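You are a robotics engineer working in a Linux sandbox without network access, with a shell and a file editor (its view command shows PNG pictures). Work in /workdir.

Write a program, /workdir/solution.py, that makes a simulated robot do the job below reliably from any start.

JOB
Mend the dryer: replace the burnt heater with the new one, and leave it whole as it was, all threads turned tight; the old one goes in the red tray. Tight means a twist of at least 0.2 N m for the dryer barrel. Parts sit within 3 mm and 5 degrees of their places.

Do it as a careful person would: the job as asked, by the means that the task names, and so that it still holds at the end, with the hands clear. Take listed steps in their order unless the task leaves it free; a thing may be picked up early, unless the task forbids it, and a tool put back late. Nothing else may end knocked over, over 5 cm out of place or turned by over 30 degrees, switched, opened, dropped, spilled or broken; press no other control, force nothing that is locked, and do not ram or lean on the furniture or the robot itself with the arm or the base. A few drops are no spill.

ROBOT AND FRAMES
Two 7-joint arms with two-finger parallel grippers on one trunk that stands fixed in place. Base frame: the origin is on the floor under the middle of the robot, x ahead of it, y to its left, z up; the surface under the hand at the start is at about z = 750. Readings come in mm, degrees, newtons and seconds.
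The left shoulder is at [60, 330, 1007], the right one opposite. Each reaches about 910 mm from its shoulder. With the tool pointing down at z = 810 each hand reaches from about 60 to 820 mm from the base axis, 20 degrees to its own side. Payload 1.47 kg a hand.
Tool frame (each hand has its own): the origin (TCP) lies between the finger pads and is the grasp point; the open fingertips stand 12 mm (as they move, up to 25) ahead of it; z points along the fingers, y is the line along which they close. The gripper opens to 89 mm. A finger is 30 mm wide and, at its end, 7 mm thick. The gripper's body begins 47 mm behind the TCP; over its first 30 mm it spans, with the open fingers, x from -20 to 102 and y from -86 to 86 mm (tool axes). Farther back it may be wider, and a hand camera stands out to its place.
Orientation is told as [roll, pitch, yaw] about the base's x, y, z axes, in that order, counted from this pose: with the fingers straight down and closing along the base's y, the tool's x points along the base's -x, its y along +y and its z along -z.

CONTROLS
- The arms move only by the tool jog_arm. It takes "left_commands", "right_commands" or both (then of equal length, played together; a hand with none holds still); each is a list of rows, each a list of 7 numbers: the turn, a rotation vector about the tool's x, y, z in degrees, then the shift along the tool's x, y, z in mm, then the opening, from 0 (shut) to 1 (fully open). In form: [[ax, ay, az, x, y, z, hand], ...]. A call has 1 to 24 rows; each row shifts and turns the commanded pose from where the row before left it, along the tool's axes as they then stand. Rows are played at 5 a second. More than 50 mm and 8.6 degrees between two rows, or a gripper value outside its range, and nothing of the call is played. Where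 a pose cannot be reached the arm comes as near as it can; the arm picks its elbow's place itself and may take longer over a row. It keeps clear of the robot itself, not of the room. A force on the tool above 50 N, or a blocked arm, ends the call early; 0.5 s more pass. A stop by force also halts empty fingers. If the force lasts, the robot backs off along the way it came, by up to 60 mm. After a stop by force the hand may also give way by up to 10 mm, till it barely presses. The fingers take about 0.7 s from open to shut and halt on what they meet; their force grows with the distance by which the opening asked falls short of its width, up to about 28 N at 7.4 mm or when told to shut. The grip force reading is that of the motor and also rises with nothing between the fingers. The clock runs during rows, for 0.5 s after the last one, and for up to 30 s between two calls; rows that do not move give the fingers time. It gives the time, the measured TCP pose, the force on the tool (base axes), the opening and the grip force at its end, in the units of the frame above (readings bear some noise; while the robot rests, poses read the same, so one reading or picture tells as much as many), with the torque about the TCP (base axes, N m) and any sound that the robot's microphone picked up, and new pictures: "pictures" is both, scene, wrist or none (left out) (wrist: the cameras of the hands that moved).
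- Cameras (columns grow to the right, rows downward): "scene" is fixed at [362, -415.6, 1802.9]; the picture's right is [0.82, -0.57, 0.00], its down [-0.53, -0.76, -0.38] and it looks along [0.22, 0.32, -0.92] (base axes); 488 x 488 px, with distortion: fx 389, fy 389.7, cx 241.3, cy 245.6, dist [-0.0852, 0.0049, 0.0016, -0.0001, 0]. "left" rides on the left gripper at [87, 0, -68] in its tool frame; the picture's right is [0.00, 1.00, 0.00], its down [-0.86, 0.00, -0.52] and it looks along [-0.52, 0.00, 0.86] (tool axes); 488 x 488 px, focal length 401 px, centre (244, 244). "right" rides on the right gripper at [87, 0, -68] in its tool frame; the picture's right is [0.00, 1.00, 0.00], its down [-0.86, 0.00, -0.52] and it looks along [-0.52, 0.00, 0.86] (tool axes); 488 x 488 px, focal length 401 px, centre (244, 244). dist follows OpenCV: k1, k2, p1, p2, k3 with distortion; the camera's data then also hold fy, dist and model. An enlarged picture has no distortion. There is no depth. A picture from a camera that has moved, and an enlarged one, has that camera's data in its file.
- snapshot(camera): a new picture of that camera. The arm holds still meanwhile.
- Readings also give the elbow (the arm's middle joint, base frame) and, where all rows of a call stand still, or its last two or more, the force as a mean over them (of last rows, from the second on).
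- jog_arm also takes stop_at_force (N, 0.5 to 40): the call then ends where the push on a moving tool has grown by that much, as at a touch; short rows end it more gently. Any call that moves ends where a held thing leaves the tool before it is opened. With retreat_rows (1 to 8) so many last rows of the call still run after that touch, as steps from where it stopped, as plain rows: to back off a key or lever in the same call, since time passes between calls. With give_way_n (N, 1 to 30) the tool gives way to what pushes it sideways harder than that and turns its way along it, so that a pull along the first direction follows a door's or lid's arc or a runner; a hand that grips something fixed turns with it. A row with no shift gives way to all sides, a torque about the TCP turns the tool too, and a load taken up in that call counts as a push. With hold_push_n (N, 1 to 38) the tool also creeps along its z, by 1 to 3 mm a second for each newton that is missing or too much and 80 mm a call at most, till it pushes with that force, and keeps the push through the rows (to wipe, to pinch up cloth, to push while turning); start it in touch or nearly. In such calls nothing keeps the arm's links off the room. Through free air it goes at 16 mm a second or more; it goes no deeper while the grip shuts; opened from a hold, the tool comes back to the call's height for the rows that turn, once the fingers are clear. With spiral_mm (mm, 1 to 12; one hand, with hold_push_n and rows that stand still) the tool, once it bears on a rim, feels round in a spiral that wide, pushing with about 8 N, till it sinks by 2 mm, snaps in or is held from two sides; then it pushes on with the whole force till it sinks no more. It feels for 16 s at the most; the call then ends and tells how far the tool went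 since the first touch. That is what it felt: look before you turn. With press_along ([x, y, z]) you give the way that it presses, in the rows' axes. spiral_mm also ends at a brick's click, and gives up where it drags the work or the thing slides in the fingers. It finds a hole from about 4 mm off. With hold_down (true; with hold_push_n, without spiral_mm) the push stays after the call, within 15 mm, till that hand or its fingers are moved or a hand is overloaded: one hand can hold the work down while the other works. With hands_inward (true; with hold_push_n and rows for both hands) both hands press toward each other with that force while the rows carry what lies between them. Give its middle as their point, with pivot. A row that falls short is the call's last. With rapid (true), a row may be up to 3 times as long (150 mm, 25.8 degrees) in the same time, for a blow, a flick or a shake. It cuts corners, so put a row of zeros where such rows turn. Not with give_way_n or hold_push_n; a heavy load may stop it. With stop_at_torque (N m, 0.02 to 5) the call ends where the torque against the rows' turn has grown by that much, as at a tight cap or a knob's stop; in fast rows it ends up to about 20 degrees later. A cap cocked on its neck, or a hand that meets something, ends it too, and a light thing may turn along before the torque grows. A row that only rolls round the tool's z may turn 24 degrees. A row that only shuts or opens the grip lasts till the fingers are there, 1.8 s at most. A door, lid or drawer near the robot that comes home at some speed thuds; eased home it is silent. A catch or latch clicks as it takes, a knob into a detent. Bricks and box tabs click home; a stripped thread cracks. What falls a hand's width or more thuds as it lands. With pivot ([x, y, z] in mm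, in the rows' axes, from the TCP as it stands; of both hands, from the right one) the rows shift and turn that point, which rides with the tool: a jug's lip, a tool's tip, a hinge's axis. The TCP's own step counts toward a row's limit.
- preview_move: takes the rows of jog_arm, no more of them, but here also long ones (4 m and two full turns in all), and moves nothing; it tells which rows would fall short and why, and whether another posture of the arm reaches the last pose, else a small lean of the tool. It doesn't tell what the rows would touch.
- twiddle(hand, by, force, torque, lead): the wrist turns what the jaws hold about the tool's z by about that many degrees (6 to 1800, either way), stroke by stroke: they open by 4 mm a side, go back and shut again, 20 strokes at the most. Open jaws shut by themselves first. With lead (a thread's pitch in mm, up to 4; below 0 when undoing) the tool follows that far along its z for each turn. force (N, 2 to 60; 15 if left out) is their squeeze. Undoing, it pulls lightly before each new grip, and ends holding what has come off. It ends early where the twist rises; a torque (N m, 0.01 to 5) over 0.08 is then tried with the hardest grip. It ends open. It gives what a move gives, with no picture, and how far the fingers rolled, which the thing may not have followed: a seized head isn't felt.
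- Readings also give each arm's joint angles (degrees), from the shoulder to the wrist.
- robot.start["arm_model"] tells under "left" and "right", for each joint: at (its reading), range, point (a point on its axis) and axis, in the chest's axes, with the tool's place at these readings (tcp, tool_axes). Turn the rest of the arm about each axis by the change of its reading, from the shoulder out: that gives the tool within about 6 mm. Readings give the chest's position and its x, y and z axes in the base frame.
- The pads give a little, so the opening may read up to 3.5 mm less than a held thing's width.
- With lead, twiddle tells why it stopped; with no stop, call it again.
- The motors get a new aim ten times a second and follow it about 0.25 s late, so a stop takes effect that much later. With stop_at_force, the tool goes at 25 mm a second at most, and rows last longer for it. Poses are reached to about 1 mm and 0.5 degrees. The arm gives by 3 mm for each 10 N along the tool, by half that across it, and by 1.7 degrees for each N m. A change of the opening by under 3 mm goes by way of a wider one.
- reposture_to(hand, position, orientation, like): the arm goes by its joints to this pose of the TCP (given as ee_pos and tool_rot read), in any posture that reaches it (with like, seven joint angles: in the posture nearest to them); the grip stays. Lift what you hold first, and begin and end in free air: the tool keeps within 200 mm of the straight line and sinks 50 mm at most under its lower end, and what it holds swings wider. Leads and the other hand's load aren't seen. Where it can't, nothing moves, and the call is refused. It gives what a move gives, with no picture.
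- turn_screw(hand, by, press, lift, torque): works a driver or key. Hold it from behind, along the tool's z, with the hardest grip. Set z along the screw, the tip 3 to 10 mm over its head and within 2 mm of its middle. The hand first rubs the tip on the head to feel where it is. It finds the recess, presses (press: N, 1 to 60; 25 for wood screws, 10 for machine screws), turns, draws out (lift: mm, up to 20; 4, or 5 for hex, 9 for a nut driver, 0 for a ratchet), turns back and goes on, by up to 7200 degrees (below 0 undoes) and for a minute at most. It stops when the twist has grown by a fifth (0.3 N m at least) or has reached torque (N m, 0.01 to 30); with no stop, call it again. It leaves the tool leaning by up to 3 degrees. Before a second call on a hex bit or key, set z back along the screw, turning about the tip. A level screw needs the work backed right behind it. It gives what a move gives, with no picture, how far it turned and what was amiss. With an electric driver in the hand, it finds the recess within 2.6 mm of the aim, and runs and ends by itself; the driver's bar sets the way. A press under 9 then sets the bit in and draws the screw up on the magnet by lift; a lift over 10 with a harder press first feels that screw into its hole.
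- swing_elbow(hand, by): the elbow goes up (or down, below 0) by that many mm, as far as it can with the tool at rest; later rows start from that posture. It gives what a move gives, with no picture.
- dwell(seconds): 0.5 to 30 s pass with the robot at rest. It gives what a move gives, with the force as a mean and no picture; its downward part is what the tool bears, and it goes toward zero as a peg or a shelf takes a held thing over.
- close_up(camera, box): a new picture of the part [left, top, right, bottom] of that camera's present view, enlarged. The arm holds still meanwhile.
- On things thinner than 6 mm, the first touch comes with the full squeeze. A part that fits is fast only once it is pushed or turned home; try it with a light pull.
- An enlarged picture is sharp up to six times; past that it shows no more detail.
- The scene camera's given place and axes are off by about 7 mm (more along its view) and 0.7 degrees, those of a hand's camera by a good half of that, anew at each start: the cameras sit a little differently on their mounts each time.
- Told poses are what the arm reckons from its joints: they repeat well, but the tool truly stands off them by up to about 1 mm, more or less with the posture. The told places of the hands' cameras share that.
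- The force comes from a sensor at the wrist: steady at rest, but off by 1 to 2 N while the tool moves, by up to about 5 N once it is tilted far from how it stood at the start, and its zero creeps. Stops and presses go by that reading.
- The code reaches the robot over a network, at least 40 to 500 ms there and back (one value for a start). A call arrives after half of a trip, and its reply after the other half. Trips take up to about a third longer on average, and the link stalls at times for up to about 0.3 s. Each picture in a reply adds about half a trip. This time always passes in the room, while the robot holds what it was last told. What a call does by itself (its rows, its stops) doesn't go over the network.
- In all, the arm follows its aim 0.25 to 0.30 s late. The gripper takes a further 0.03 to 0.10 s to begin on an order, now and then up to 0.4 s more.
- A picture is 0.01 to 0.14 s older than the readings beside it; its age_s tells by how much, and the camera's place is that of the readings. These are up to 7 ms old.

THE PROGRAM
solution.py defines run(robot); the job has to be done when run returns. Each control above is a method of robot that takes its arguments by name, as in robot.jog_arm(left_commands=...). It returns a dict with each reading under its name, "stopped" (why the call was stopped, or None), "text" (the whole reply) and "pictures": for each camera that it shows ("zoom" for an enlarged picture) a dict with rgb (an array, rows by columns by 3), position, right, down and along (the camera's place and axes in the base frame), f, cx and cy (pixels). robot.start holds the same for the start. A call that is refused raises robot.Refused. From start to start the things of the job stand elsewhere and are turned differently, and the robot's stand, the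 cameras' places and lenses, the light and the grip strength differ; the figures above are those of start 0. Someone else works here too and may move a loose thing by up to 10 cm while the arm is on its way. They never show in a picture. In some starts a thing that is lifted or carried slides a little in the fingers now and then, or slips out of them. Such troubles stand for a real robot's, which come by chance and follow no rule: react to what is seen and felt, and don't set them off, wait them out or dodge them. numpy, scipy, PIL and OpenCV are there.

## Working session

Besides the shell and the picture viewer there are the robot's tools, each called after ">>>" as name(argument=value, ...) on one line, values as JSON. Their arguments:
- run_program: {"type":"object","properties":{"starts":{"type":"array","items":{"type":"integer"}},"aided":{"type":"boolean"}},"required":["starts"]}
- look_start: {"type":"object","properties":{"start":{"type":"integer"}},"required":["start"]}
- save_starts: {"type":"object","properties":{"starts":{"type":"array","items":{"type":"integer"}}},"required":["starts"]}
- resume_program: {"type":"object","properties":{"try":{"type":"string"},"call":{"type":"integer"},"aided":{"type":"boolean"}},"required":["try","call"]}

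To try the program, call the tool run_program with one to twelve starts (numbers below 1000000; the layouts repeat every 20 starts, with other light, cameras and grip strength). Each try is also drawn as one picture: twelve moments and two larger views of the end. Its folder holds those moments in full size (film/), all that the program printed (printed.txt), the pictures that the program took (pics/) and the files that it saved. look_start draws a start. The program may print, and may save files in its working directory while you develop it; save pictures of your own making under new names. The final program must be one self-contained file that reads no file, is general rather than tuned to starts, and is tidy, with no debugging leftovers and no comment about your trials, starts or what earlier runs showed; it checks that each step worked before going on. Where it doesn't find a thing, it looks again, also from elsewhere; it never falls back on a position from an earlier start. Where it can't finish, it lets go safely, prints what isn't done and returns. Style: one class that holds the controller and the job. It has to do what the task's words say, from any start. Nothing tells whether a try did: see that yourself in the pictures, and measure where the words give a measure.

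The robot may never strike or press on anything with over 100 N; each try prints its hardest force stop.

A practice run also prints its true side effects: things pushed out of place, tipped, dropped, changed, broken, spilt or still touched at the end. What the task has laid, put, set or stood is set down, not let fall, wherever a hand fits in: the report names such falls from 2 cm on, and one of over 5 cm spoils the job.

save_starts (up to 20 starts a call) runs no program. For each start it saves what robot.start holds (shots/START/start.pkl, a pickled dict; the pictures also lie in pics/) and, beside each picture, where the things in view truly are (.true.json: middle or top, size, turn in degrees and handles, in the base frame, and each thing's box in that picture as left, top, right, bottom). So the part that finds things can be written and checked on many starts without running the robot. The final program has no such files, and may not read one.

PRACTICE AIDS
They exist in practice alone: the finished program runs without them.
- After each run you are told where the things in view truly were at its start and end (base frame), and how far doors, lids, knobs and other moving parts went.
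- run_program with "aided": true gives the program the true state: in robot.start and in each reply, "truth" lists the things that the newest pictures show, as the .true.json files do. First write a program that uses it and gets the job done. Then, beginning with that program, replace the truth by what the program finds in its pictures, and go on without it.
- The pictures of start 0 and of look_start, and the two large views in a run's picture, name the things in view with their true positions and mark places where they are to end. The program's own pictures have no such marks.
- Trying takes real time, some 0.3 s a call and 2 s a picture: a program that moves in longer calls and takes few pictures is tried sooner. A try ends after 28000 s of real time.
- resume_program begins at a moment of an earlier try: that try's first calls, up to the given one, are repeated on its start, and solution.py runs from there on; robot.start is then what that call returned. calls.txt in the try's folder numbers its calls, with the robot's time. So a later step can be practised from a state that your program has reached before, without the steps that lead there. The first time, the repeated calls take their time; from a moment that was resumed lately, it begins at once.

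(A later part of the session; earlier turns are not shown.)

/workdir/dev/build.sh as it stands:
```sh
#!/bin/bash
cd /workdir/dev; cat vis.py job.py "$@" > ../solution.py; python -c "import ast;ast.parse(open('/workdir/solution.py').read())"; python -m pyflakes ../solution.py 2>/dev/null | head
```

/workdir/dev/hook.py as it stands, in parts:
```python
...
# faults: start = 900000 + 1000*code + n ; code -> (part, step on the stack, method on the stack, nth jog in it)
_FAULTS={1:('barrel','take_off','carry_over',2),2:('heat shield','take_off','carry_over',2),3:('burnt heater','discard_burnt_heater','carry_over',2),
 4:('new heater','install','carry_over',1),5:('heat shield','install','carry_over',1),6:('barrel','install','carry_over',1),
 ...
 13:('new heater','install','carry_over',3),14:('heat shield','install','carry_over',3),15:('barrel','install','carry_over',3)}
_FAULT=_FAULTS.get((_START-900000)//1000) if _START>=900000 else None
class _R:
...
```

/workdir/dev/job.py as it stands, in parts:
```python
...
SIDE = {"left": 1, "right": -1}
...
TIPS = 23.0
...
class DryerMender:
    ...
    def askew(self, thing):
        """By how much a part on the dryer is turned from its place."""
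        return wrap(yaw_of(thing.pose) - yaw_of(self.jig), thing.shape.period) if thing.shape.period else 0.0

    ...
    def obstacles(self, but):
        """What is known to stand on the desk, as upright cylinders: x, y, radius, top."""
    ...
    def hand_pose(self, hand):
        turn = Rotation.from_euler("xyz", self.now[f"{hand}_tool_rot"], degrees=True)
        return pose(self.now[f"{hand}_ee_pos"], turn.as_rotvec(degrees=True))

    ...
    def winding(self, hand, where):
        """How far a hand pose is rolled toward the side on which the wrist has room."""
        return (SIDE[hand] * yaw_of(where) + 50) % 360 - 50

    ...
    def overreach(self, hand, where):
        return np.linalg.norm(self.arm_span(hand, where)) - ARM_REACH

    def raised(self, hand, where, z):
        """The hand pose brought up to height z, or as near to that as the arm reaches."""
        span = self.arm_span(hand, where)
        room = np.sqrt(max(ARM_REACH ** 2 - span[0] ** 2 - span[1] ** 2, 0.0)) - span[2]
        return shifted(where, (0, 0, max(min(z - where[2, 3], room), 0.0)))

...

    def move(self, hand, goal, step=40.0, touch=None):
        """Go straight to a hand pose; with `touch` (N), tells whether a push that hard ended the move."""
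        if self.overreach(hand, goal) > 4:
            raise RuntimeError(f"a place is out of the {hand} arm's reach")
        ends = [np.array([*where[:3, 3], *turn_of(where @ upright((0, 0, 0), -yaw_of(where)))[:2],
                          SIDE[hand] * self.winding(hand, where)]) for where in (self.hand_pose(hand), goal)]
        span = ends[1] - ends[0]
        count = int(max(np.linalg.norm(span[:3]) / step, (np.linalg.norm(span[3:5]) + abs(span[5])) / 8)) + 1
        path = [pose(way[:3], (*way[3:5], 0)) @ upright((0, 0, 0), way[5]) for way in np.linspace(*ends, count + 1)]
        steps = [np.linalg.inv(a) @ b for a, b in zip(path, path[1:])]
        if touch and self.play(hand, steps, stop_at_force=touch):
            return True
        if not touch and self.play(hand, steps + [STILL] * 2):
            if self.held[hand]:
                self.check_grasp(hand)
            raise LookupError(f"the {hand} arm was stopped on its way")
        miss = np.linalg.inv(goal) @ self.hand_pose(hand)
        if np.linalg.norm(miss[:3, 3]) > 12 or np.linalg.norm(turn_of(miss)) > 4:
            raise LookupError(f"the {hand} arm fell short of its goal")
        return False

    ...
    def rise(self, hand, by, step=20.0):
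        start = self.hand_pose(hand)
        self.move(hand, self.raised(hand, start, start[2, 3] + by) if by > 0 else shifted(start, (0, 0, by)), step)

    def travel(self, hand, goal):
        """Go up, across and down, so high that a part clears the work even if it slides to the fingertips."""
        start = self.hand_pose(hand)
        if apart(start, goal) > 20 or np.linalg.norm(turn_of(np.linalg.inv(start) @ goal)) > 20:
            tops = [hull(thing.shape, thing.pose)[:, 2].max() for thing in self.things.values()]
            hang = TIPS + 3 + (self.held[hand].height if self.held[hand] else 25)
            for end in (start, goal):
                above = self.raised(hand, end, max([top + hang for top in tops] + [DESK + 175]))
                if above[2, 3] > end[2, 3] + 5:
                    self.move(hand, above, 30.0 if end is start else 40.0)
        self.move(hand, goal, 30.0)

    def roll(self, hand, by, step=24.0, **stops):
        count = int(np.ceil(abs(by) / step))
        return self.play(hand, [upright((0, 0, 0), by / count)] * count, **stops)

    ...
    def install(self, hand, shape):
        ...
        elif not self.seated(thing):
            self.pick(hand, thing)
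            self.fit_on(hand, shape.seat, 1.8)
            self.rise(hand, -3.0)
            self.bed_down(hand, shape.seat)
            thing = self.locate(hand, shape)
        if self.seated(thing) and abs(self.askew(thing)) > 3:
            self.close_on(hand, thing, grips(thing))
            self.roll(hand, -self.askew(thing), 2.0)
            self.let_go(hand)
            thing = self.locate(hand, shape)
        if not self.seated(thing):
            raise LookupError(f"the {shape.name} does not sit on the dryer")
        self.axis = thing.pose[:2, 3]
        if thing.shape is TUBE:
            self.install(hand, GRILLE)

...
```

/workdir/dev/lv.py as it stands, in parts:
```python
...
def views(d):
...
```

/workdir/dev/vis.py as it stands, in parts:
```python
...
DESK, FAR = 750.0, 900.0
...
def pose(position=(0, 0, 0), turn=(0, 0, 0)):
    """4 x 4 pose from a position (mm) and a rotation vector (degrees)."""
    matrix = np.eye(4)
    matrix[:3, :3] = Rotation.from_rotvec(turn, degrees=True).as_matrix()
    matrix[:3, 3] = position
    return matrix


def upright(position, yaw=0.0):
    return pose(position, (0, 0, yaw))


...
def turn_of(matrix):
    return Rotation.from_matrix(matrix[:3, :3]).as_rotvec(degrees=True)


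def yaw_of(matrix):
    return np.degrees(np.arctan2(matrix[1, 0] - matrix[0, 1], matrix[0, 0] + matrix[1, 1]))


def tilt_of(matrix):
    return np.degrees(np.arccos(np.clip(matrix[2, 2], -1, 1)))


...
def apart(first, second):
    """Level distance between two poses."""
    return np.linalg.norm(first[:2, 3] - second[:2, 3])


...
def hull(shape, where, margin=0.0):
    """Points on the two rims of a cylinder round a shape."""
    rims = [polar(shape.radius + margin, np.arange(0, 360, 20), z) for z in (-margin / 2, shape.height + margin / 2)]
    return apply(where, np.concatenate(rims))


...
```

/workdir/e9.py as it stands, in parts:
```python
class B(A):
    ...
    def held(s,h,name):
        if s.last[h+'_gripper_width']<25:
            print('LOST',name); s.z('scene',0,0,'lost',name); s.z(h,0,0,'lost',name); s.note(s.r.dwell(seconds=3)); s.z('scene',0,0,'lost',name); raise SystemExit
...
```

```bash
cd /workdir/dev; python sm.py 021; awk '/^> fit_new_heater/{f=1} f' ../runs/021_start75/log.txt | grep -v "find_standing" | cut -c1-170 | awk '/> pick/{f=1} f' | head -60
```

```text
021_start69 t576 barr0.74 slee0.88 burn0.83 new 0.80 | ledge
021_start70 t659 barr0.77 slee0.78 burn0.88 new 0.71 | ledge; ledge; ledge
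021_start71 t520 barr0.85 slee0.86 burn0.82 new 0.77 | 
021_start72 t545 barr0.81 slee0.80 burn0.74 new 0.78 | ledge; ledge; ledge
021_start73 t548 barr0.78 slee0.88 burn0.86 new 0.79 | ledge
021_start74 t517 barr0.80 slee0.92 burn0.88 new 0.74 | 
021_start75 t610 barr0.85 slee0.82 burn0.87 new 0.69 | 
021_start76 t569 barr0.78 slee0.85 burn0.89 new 0.79 | slide 20 [install barrel]; ledge
021_start77 t583 barr0.80 slee0.78 burn0.85 new 0.77 | 
021_start78 t526 barr0.81 slee0.83 burn0.81 new 0.82 | 
021_start79 t647 barr0.74 slee0.83 burn0.83 new 0.78 | slide 4 [install barrel]; ledge; ledge
021_start80 t598 barr0.84 slee0.88 burn0.87 new 0.75 | ledge
  > pick left new heater <445.4 121.6 750.2 0.0 0.0 16.1> sup 0.79 call 160
   > close_on left new heater <445.4 121.6 750.2 0.0 0.0 16.1> sup 0.79 [6] call 160
    .161 t301 l n5 445.1 121.8 829.1 | -0.1 0.2 46.0 F 1.0 0.2 0.4 M -0.02 0.17 -0.01 w 88.9 J7 -111  
    .162 t302 l n2 445.4 121.7 829.3 | -0.2 0.0 46.0 F 1.0 -0.1 0.3 M 0.03 0.15 0.01 w 61.9 J7 -111  
    .163 t305 l n10 445.6 121.9 789.7 | -0.1 0.0 46.4 F 0.9 -0.3 0.4 M 0.05 0.14 0.01 w 61.9 J7 -116  
    .164 t306 l n3 444.4 121.2 787.8 | -0.1 0.0 45.9 F 1.1 -0.3 0.6 M 0.05 0.17 -0.01 w 61.9 J7 -116  
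    .165 t308 l n3 446.0 121.3 787.0 | -0.1 0.0 45.9 F 1.0 -0.5 0.3 M 0.08 0.15 0.0 w 61.9 J7 -117  
    .166 t309 l n3 446.0 121.2 787.0 | 0.3 -0.3 46.4 F 1.3 -0.2 0.0 M 0.04 0.19 -0.01 w 61.9 J7 -116  
    ~ find_held v39 new heater <445.2 121.4 750.4 0.2 -0.3 16.1> sup 0.81 err [ 0.1 -0.7  0.4] ttilt 0 tyaw -164.0 0.8s
    .168 t312 l n3 446.0 121.2 787.0 | 0.3 -0.3 46.4 F 1.3 -0.6 0.0 M 0.07 0.19 -0.01 w 38.4 J7 -116  
   .169 t314 l n5 445.8 121.7 817.0 | 0.4 0.1 46.5 F 1.0 -0.4 -0.5 M 0.06 0.14 0.0 w 38.4 J7 -112  
   > check_grasp left call 169
    ~ find_held v40 new heater <444.9 121.6 780.2 -0.0 0.3 15.9> sup 0.84 err [ 0.  -0.4  0.2] ttilt 0 tyaw -164.0 0.7s
   < grasp <-0.9 0.2 -36.7 -0.2 0.2 -30.5>
  > fit_on left 814.00 1.80 call 170
   > carry_over left [6] 14.00 call 170
    .171 t317 l n7 445.5 122.7 939.8 | 0.2 0.0 46.5 F 1.2 -0.3 -0.1 M 0.05 0.17 0.01 w 38.4 J7 -102  
    .172 t319 l n8 481.0 14.7 940.5 | 0.2 -0.2 0.1 F 0.7 -0.6 0.0 M 0.09 0.11 0.01 w 38.4 J7 -149  
    .173 t321 l n4 481.6 15.0 903.2 | -0.1 -0.1 0.6 F 1.2 -0.1 -0.5 M 0.02 0.17 0.01 w 38.4 J7 -150  
    > check_grasp left call 173
     ~ find_held v41 new heater <481.1 14.9 866.4 -0.3 0.0 -30.0> sup 0.81 err [0.1 0.  0.4] ttilt 0 tyaw 150.0 0.7s
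    < grasp <-0.8 0.2 -36.7 -0.1 0.1 -30.5>
   < carry_over <480.5 15.2 814.0 0.0 -0.0 -30.0>
   .175 t324 l n7 480.1 14.9 876.3 | 0.3 0.0 0.6 F 1.5 -0.5 0.1 M 0.08 0.22 0.01 w 38.4 J7 -150  
   .176 t326 l n3 481.9 15.5 874.2 | 0.3 -0.1 0.6 F 1.2 -0.3 0.1 M 0.06 0.18 0.0 w 38.4 J7 -151  
   .177 t327 l n3 481.1 14.1 874.4 | -0.2 -0.2 0.1 F 1.6 -0.3 -0.1 M 0.05 0.24 0.01 w 38.4 J7 -152  
   .178 t328 l n3 480.9 15.3 873.1 | 0.3 -0.1 0.6 F 1.0 -0.3 0.0 M 0.04 0.15 0.0 w 38.4 J7 -151  
   > check_grasp left call 178
    ~ find_held v42 new heater <480.5 15.5 836.5 0.2 0.0 -30.0> sup 0.83 err [0.5 0.4 0.5] ttilt 0 tyaw 150.0 0.7s
   < grasp <-0.8 0.2 -36.7 -0.1 0.1 -30.6>
   .180 t331 l n3 481.8 15.3 869.0 | -0.1 -0.1 0.6 F 1.1 -0.5 0.0 M 0.08 0.15 0.0 w 38.4 J7 -151  
   .181 t332 l n3 480.9 14.4 868.6 | 0.4 0.0 0.6 F 1.3 -0.3 0.2 M 0.05 0.18 0.01 w 38.4 J7 -151  
   .182 t333 l n3 481.5 15.7 868.7 | -0.1 -0.1 0.1 F 1.1 -0.2 -0.1 M 0.05 0.18 0.01 w 38.4 J7 -152  
   .184 t337 l n12 481.2 14.2 851.9 | 0.0 -0.5 0.6 F 0.8 0.3 0.8 M 0.07 0.21 0.01 w 38.0 J7 -151 STOP stopped in row 11 (left hand): the force on the tool changed by as m
   > check_grasp left call 185
    ~ find_held v43 new heater <480.3 14.8 815.0 0.5 1.6 -36.9> sup 0.85 err [-0.  -0.4  0. ] ttilt 2 tyaw 143.0 0.7s
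   < grasp <-1.5 0.4 -36.7 0.5 2.1 -37.4>
  .187 t341 l n3 482.3 14.2 851.7 | -0.1 -0.8 0.6 F 0.1 0.7 4.8 M 0.14 0.15 0.01 w 38.0 J7 -151  
  > bed_down left 814.00 call 187
   .188 t343 l n3 482.1 14.4 851.7 | -0.1 -0.8 0.6 F 1.1 -0.1 0.0 M 0.02 0.17 0.01 w 55.9 J7 -151  
   .189 t345 l n5 482.1 14.8 904.0 | 0.2 -0.3 0.7 F 1.6 -0.2 0.2 M 0.05 0.24 0.0 w 55.9 J7 -149  
  > locate left new heater call 189
   > inspect left new heater <481.3 14.5 814.0 0.0 -0.0 -36.8> False call 189
    .190 t346 l n3 482.0 14.6 925.5 | 0.2 -0.3 0.6 F 1.1 -0.4 0.6 M 0.06 0.17 0.01 w 55.9 J7 -148  
    .191 t348 l n6 481.6 14.2 924.5 | 0.2 -0.2 30.2 F 0.9 -0.5 0.3 M 0.08 0.13 0.01 w 55.9 J7 -120  
    .192 t349 l n3 480.8 14.9 907.2 | -0.3 -0.1 30.1 F 1.1 -0.2 0.7 M 0.04 0.17 0.0 w 55.9 J7 -121  
    ~ find_near v44 new heater <480.0 15.3 814.1 0.0 0.0 -37.5> sup 0.76 err [0.  0.3 0.1] ttilt 0 tyaw 143.0 0.1s
  < locate new heater <480.0 15.3 814.1 0.0 0.0 -37.5> sup 0.76
  > close_on left new heater <480.0 15.3 814.1 0.0 0.0 -37.5> sup 0.76 [6] call 193
   .194 t351 l n3 480.9 14.4 924.8 | -0.3 -0.1 29.6 F 1.3 -0.2 0.4 M 0.03 0.19 0.0 w 55.9 J7 -120  
   .195 t353 l n5 480.6 15.4 925.3 | 0.3 0.1 52.5 F 0.9 -0.7 0.4 M 0.12 0.13 -0.01 w 55.9 J7 -98  
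   .196 t355 l n4 479.9 15.1 892.7 | -0.1 0.4 52.5 F 1.2 -0.5 0.4 M 0.08 0.19 0.01 w 55.9 J7 -100  
   .197 t356 l n2 479.9 15.1 892.7 | -0.1 0.4 52.5 F 1.2 -0.5 0.5 M 0.09 0.18 0.0 w 61.9 J7 -100  
   .198 t359 l n10 479.5 14.5 853.7 | 0.0 -0.4 52.5 F 1.2 -0.5 0.1 M 0.08 0.19 0.01 w 61.9 J7 -101  
   .199 t360 l n3 480.4 16.0 851.7 | 0.0 0.3 52.5 F 1.0 -0.5 0.5 M 0.07 0.16 0.0 w 61.9 J7 -102  
   .200 t361 l n3 479.9 15.5 850.6 | 0.0 -0.4 52.4 F 1.4 -0.2 0.4 M 0.04 0.2 0.01 w 61.9 J7 -102  
   ~ find_held v45 new heater <479.7 14.7 814.1 -0.0 -0.1 -37.3> sup 0.69 err [-0.4 -0.3  0.1] ttilt 0 tyaw 143.0 0.8s
   .202 t364 l n3 480.1 15.4 850.9 | 0.0 -0.4 52.5 F 1.7 -0.3 0.6 M 0.04 0.23 0.0 w 39.5 J7 -102  
  .203 t366 l n4 479.9 15.5 850.9 | -0.1 -0.3 59.9 F 1.9 -0.6 0.5 M 0.04 0.15 0.0 w 39.5 J7 -94  
  .204 t367 l n3 480.1 15.6 850.8 | 0.0 -0.3 59.9 F 1.2 -0.1 0.5 M 0.03 0.18 0.0 w 56.2 J7 -94  
```

```bash
cd /workdir/dev; grep -A22 "^  .204 t367" ../runs/021_start75/log.txt | cut -c1-170; python lv.py 021_start75:43,44,45,46 raw
```

```text
  .204 t367 l n3 480.1 15.6 850.8 | 0.0 -0.3 59.9 F 1.2 -0.1 0.5 M 0.03 0.18 0.0 w 56.2 J7 -94  
  .205 t369 l n5 480.0 15.8 907.5 | -0.1 -0.3 59.9 F 1.6 -0.1 0.3 M 0.03 0.24 0.0 w 56.2 J7 -91  
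  > locate left new heater call 205
   > inspect left new heater <479.6 14.6 814.1 -0.2 -0.2 -29.9> False call 205
    .206 t370 l n3 479.7 15.4 924.7 | 0.0 -0.3 59.9 F 1.4 -0.5 0.0 M 0.09 0.22 0.01 w 56.2 J7 -90  
    .207 t372 l n6 479.3 14.5 924.9 | -0.1 0.1 30.0 F 1.2 -0.3 0.3 M 0.06 0.19 0.0 w 56.2 J7 -120  
    .208 t374 l n3 479.8 15.0 907.6 | -0.1 0.1 30.0 F 1.1 -0.7 0.7 M 0.1 0.16 0.01 w 56.2 J7 -121  
    ~ find_near v46 new heater <479.9 15.6 814.1 0.0 0.0 -30.5> sup 0.74 err [ 0.9 -0.4  0.1] ttilt 0 tyaw 150.0 0.1s
  < locate new heater <479.9 15.6 814.1 0.0 0.0 -30.5> sup 0.74
 .210 t377 l n8 479.7 14.1 1085.2 | -0.1 0.1 30.0 F 1.1 -0.7 0.4 M 0.11 0.18 0.0 w 56.2 J7 -117  
 .211 t379 l swing 400.9 419.1 1084.7 | 0.0 0.0 30.0 J 36.7 -33.0 -37.4 120.3 -19.3 87.2 -145.0 
> install right heat shield call 211
 > install right new heater call 211
  > locate right new heater call 211
   > inspect right new heater <479.9 15.6 814.1 0.0 0.0 -30.5> False call 211
    .212 t383 r n14 478.8 15.7 925.8 | -0.2 0.1 -30.0 F -0.4 -0.7 0.3 M 0.09 -0.07 0.0 w 88.5 J7 -114  
    .213 t384 r n3 480.1 15.4 906.8 | 0.2 -0.3 -30.0 F -0.5 -0.3 0.4 M 0.04 -0.07 0.01 w 88.5 J7 -115  
    ~ find_near v47 new heater <479.7 15.8 814.4 0.0 0.0 -30.4> sup 0.73 err [ 0.7 -0.2  0.4] ttilt 0 tyaw 150.0 0.1s
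  < locate new heater <479.7 15.8 814.4 0.0 0.0 -30.4> sup 0.73
 > locate right heat shield call 214
  > inspect right heat shield <380.3 -384.7 750.0 -0.0 -0.0 -90.3> True call 214
   .215 t386 r n3 479.9 15.8 925.7 | 0.3 -0.1 -30.0 F -0.4 -0.3 0.1 M 0.05 -0.06 0.01 w 88.5 J7 -114  
   .216 t389 r n13 381.0 -385.7 924.9 | -0.1 0.0 -29.8 F -0.4 -0.3 0.5 M 0.04 -0.06 0.0 w 88.5 J7 -141  
```

View /workdir/v.png

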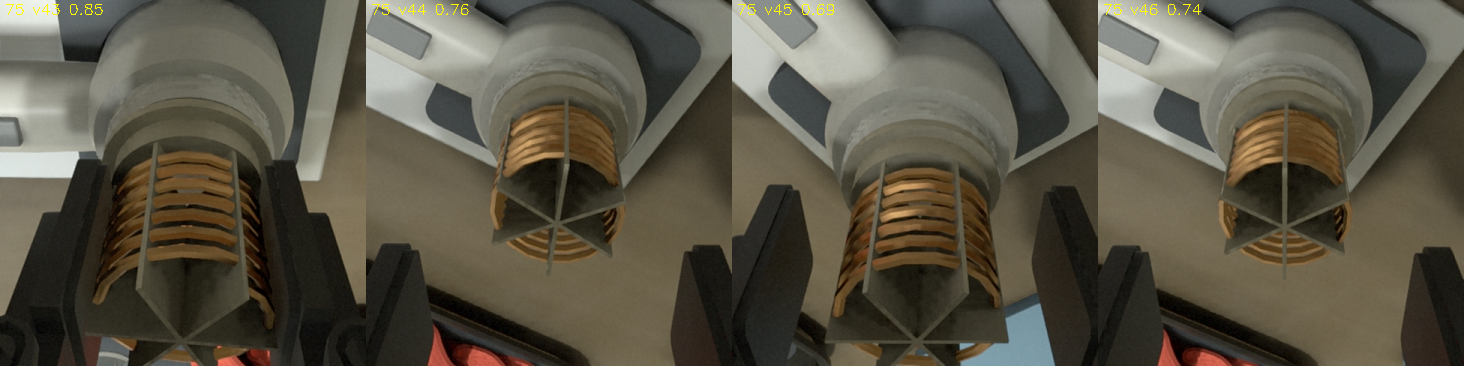

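```bash
cd /workdir/dev; python - <<'E'
from lv import *
for d in ('021_start75','021_start77','020_start12012'):
    V=views(d)
    print(d,[(n,v.T['new heater']['yaw'],v.T.get('front grille',{}).get('yaw')) for n,v in V.items() if n>41 and 'new heater' in v.T])
E
awk '/^> install right heat shield/{f=1} f' ../runs/021_start75/log.txt | awk '/> fit_on/{f=1} f' | cut -c1-170 | head -34
```

```text
021_start75 [(42, 150.0, -90.0), (43, 143.0, -90.0), (44, 143.0, -90.0), (45, 143.0, -90.0), (46, 150.0, -90.0), (47, 150.0, -90.0), (48, 150.0, -90.0), (49, 150.0, -90.0), (50, 150.0, -90.0), (51, 150.0, -86.0), (52, 150.0, -86.0), (53, 150.0, -80.0), (54, 150.0, -80.0), (55, 150.0, -80.0), (56, 144.0, -90.0), (57, 144.0, -90.0), (58, 144.0, -90.0), (59, 144.0, -90.0), (60, 144.0, -90.0), (61, 144.0, -90.0), (62, 144.0, -90.0), (63, 144.0, -90.0), (64, 143.0, -91.0)]
021_start77 [(42, 90.0, None), (43, 90.0, None), (44, 90.0, None), (45, 90.0, None), (46, 90.0, -89.0), (47, 90.0, -89.0), (48, 90.0, -89.0), (49, 90.0, -86.0), (50, 90.0, -86.0), (51, 90.0, -86.0), (52, 90.0, -86.0), (53, 90.0, -86.0), (54, 87.0, -90.0), (55, 87.0, -90.0), (56, 87.0, None), (57, 87.0, None), (58, 87.0, None), (59, 87.0, -90.0), (60, 87.0, -90.0), (61, 87.0, None), (62, 87.0, -90.0)]
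020_start12012 [(42, -149.0, -89.0), (43, -89.0, -89.0), (44, -91.0, -89.0), (45, -92.0, -89.0), (46, -92.0, -89.0), (47, -92.0, -89.0), (48, -92.0, -89.0), (49, -92.0, -89.0), (50, -92.0, -89.0), (51, -92.0, -90.0), (52, -92.0, -90.0), (53, -92.0, -90.0), (54, -92.0, -90.0), (55, -92.0, -90.0), (56, -92.0, -90.0), (57, -92.0, -90.0), (58, -92.0, -90.0), (59, -92.0, -90.0), (60, -92.0, -90.0), (61, -93.0, -91.0), (62, -94.0, -93.0)]
 > fit_on right 817.00 1.80 call 228
  > carry_over right [2] 45.36 call 228
   .229 t410 r n7 379.8 -385.4 957.1 | -0.1 -0.1 -30.1 F -0.3 -0.5 -0.1 M 0.07 -0.04 0.01 w 47.1 J7 -140  
   .230 t414 r n16 479.5 16.0 954.5 | -0.1 -0.4 -30.1 F 0.2 -0.3 0.1 M 0.04 0.03 0.0 w 47.1 J7 -113  
   > check_grasp right call 230
    ~ find_held v51 sleeve <479.3 16.4 923.8 0.2 0.3 -90.3> sup 0.94 err [0.4 0.3 0.3] ttilt 0 tyaw -85.0 0.3s
   < grasp <-0.4 0.2 -30.6 0.2 0.7 -60.2>
  < carry_over <479.7 15.8 817.0 0.0 -0.0 -90.0>
  .232 t418 r n13 480.2 15.6 905.1 | -0.2 -0.4 -29.6 F 0.2 -0.3 0.2 M 0.05 0.03 0.01 w 47.1 J7 -115  
  .233 t420 r n3 479.9 15.8 901.8 | -0.3 -1.1 -29.6 F -0.2 -0.1 0.1 M 0.03 -0.03 0.01 w 47.1 J7 -114  
  > check_grasp right call 233
   ~ find_held v52 sleeve <480.3 15.9 871.2 -0.3 -0.4 -89.8> sup 0.85 err [0.1 0.  0.7] ttilt 1 tyaw -85.0 0.3s
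  < grasp <-0.3 0.2 -30.5 0.2 0.6 -60.1>
  .235 t422 r n3 479.2 15.6 897.3 | -0.2 -0.4 -30.1 F -0.3 -0.6 0.2 M 0.09 -0.04 0.0 w 47.1 J7 -114  
  .236 t423 r n3 480.1 15.7 897.3 | -0.2 -0.5 -30.1 F 0.1 -0.2 0.1 M 0.04 0.01 0.01 w 47.1 J7 -114  
  .238 t430 r n24 480.6 15.6 848.5 | 0.0 -0.8 -29.6 F 0.1 -0.4 0.0 M 0.05 0.0 0.01 w 46.7 J7 -115  
  .239 t431 r n4 481.1 15.8 848.4 | 0.0 -0.8 -29.6 F 0.0 -0.4 0.4 M 0.03 -0.03 0.01 w 46.7 J7 -115 STOP stopped in row 3 (right hand): the force on the tool changed by as
  > check_grasp right call 240
   ~ find_held v53 sleeve <479.8 16.6 817.4 0.3 0.4 -89.7> sup 0.82 err [-0.   0.5  0.9] ttilt 0 tyaw -80.0 0.3s
  < grasp <-1.8 0.1 -30.5 0.0 1.2 -60.1>
 .242 t435 r n3 481.1 15.9 848.3 | 0.1 -1.0 -29.7 F -0.1 -0.8 4.9 M -0.09 -0.03 -0.01 w 46.7 J7 -115  
 > bed_down right 817.00 call 242
  .243 t437 r n3 481.0 15.9 848.2 | 0.1 -1.1 -29.7 F -0.1 -0.1 0.6 M 0.01 -0.03 0.01 w 65.0 J7 -115  
  .244 t439 r n6 480.8 15.1 924.0 | 0.1 -1.0 -29.7 F -0.1 -0.2 0.4 M 0.03 -0.02 0.0 w 65.0 J7 -113  
 > locate right heat shield call 244
  > inspect right heat shield <480.0 16.7 817.0 0.0 -0.0 -89.8> False call 244
   .245 t440 r n3 480.2 17.3 927.1 | -0.1 -0.1 -30.1 F -0.3 -0.5 0.2 M 0.08 -0.05 0.0 w 65.0 J7 -113  
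   ~ find_near v54 heat shield <480.0 16.7 817.3 0.0 0.0 -80.5> sup 0.84 err [-0.  -0.3  0.8] ttilt 0 tyaw -80.0 0.1s
   ~ find_near v54 tube <479.9 16.7 817.9 0.0 0.0 -89.8> sup 0.59 err [-0.1 -0.3  1.4] ttilt 0 tyaw -80.0 0.1s
 < locate heat shield <480.0 16.7 817.3 0.0 0.0 -80.5> sup 0.84
 > close_on right heat shield <480.0 16.7 817.3 0.0 0.0 -80.5> sup 0.84 [72] call 246
  .247 t442 r n3 479.3 16.7 913.3 | -0.1 -0.2 -30.1 F -0.2 -0.3 0.2 M 0.05 -0.04 0.0 w 65.0 J7 -114  
  .248 t444 r n2 479.4 16.7 913.3 | -0.1 -0.1 -30.7 F -0.2 -0.5 0.4 M 0.07 -0.05 0.01 w 70.7 J7 -113  
  .249 t448 r n16 479.6 16.8 852.7 | 0.2 0.2 -30.1 F -0.3 -0.4 0.5 M 0.05 -0.05 0.0 w 70.7 J7 -115  
```

```bash
cd /workdir/dev; cat > ed.py <<'E'
def edit(f,pairs):
    s=open(f).read()
    for a,b in pairs:
        assert s.count(a)==1,(a,s.count(a))
        s=s.replace(a,b)
    open(f,'w').write(s)
def between(f,a,b):
    s=open(f).read(); i=s.index(a); return s[i:s.index(b,i)]
E
python - <<'E'
from ed import *
edit('job.py',[(between('job.py','    def move(self','        steps = [np.linalg.inv(a)'),'''    def line(self, hand, start, goal, step):
        """Hand poses along the straight way between two; the wrist rolls on the side on which it has room."""
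        ends = [np.array([*where[:3, 3], *turn_of(where @ upright((0, 0, 0), -yaw_of(where)))[:2],
                          SIDE[hand] * self.winding(hand, where)]) for where in (start, goal)]
        span = ends[1] - ends[0]
        count = int(max(np.linalg.norm(span[:3]) / step, (np.linalg.norm(span[3:5]) + abs(span[5])) / 8)) + 1
        return [pose(way[:3], (*way[3:5], 0)) @ upright((0, 0, 0), way[5]) for way in np.linspace(*ends, count + 1)]

    def move(self, hand, goal, step=40.0, touch=None, via=()):
        """Go to a hand pose; with `touch` (N), tells whether a push that hard ended the move."""
        if self.overreach(hand, goal) > 4:
            raise RuntimeError(f"a place is out of the {hand} arm's reach")
        path = [self.hand_pose(hand)]
        for corner in [*via, goal]:
            path += self.line(hand, path[-1], corner, step)[1:]
'''),
(between('job.py','    def travel(self','    def roll('),'''    def safe_height(self, hand, where):
        """How high the hand has to travel: over all the work, but with a part only over what is near.

        A part is to clear that even if it slides to the fingertips.
        """
        shape = self.held[hand]
        hang = TIPS + 3 + (shape.height if shape else 25)
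        if shape and tilt_of(where) < 10:
            posts = self.obstacles(shape)
            near = np.linalg.norm(posts[:, :2] - where[:2, 3], axis=1) < posts[:, 2] + 75
            return max(posts[near, 3].max(initial=DESK) + hang, DESK + 95)
        return max([hull(thing.shape, thing.pose)[:, 2].max() + hang for thing in self.things.values()] + [DESK + 175])

    def travel(self, hand, goal):
        """Go to a hand pose over whatever stands in the way."""
        start = self.hand_pose(hand)
        far = apart(start, goal) > 20 or np.linalg.norm(turn_of(np.linalg.inv(start) @ goal)) > 20
        ways = self.line(hand, start, goal, 28.0) if far else []
        self.move(hand, goal, 32.0, via=[self.raised(hand, way, self.safe_height(hand, way)) for way in ways])

'''),
('''            self.roll(hand, -self.askew(thing), 2.0)
''','''            self.rise(hand, 2.5)
            self.roll(hand, -self.askew(thing), 2.0)
            self.rise(hand, -3.0)
''')])
h=open('hook.py').read()
a=h[h.index('_FAULTS={'):h.index('_FAULT=_FAULTS')]
edit('hook.py',[(a,'''_FAULTS={1:('barrel','take_off','carry_over',1),2:('heat shield','take_off','carry_over',1),3:('burnt heater','discard_burnt_heater','carry_over',1),
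 4:('new heater','install','carry_over',1),5:('heat shield','install','carry_over',1),6:('barrel','install','carry_over',1)}
''')])
E
./build.sh hook.py
```

```text
(no output)
```

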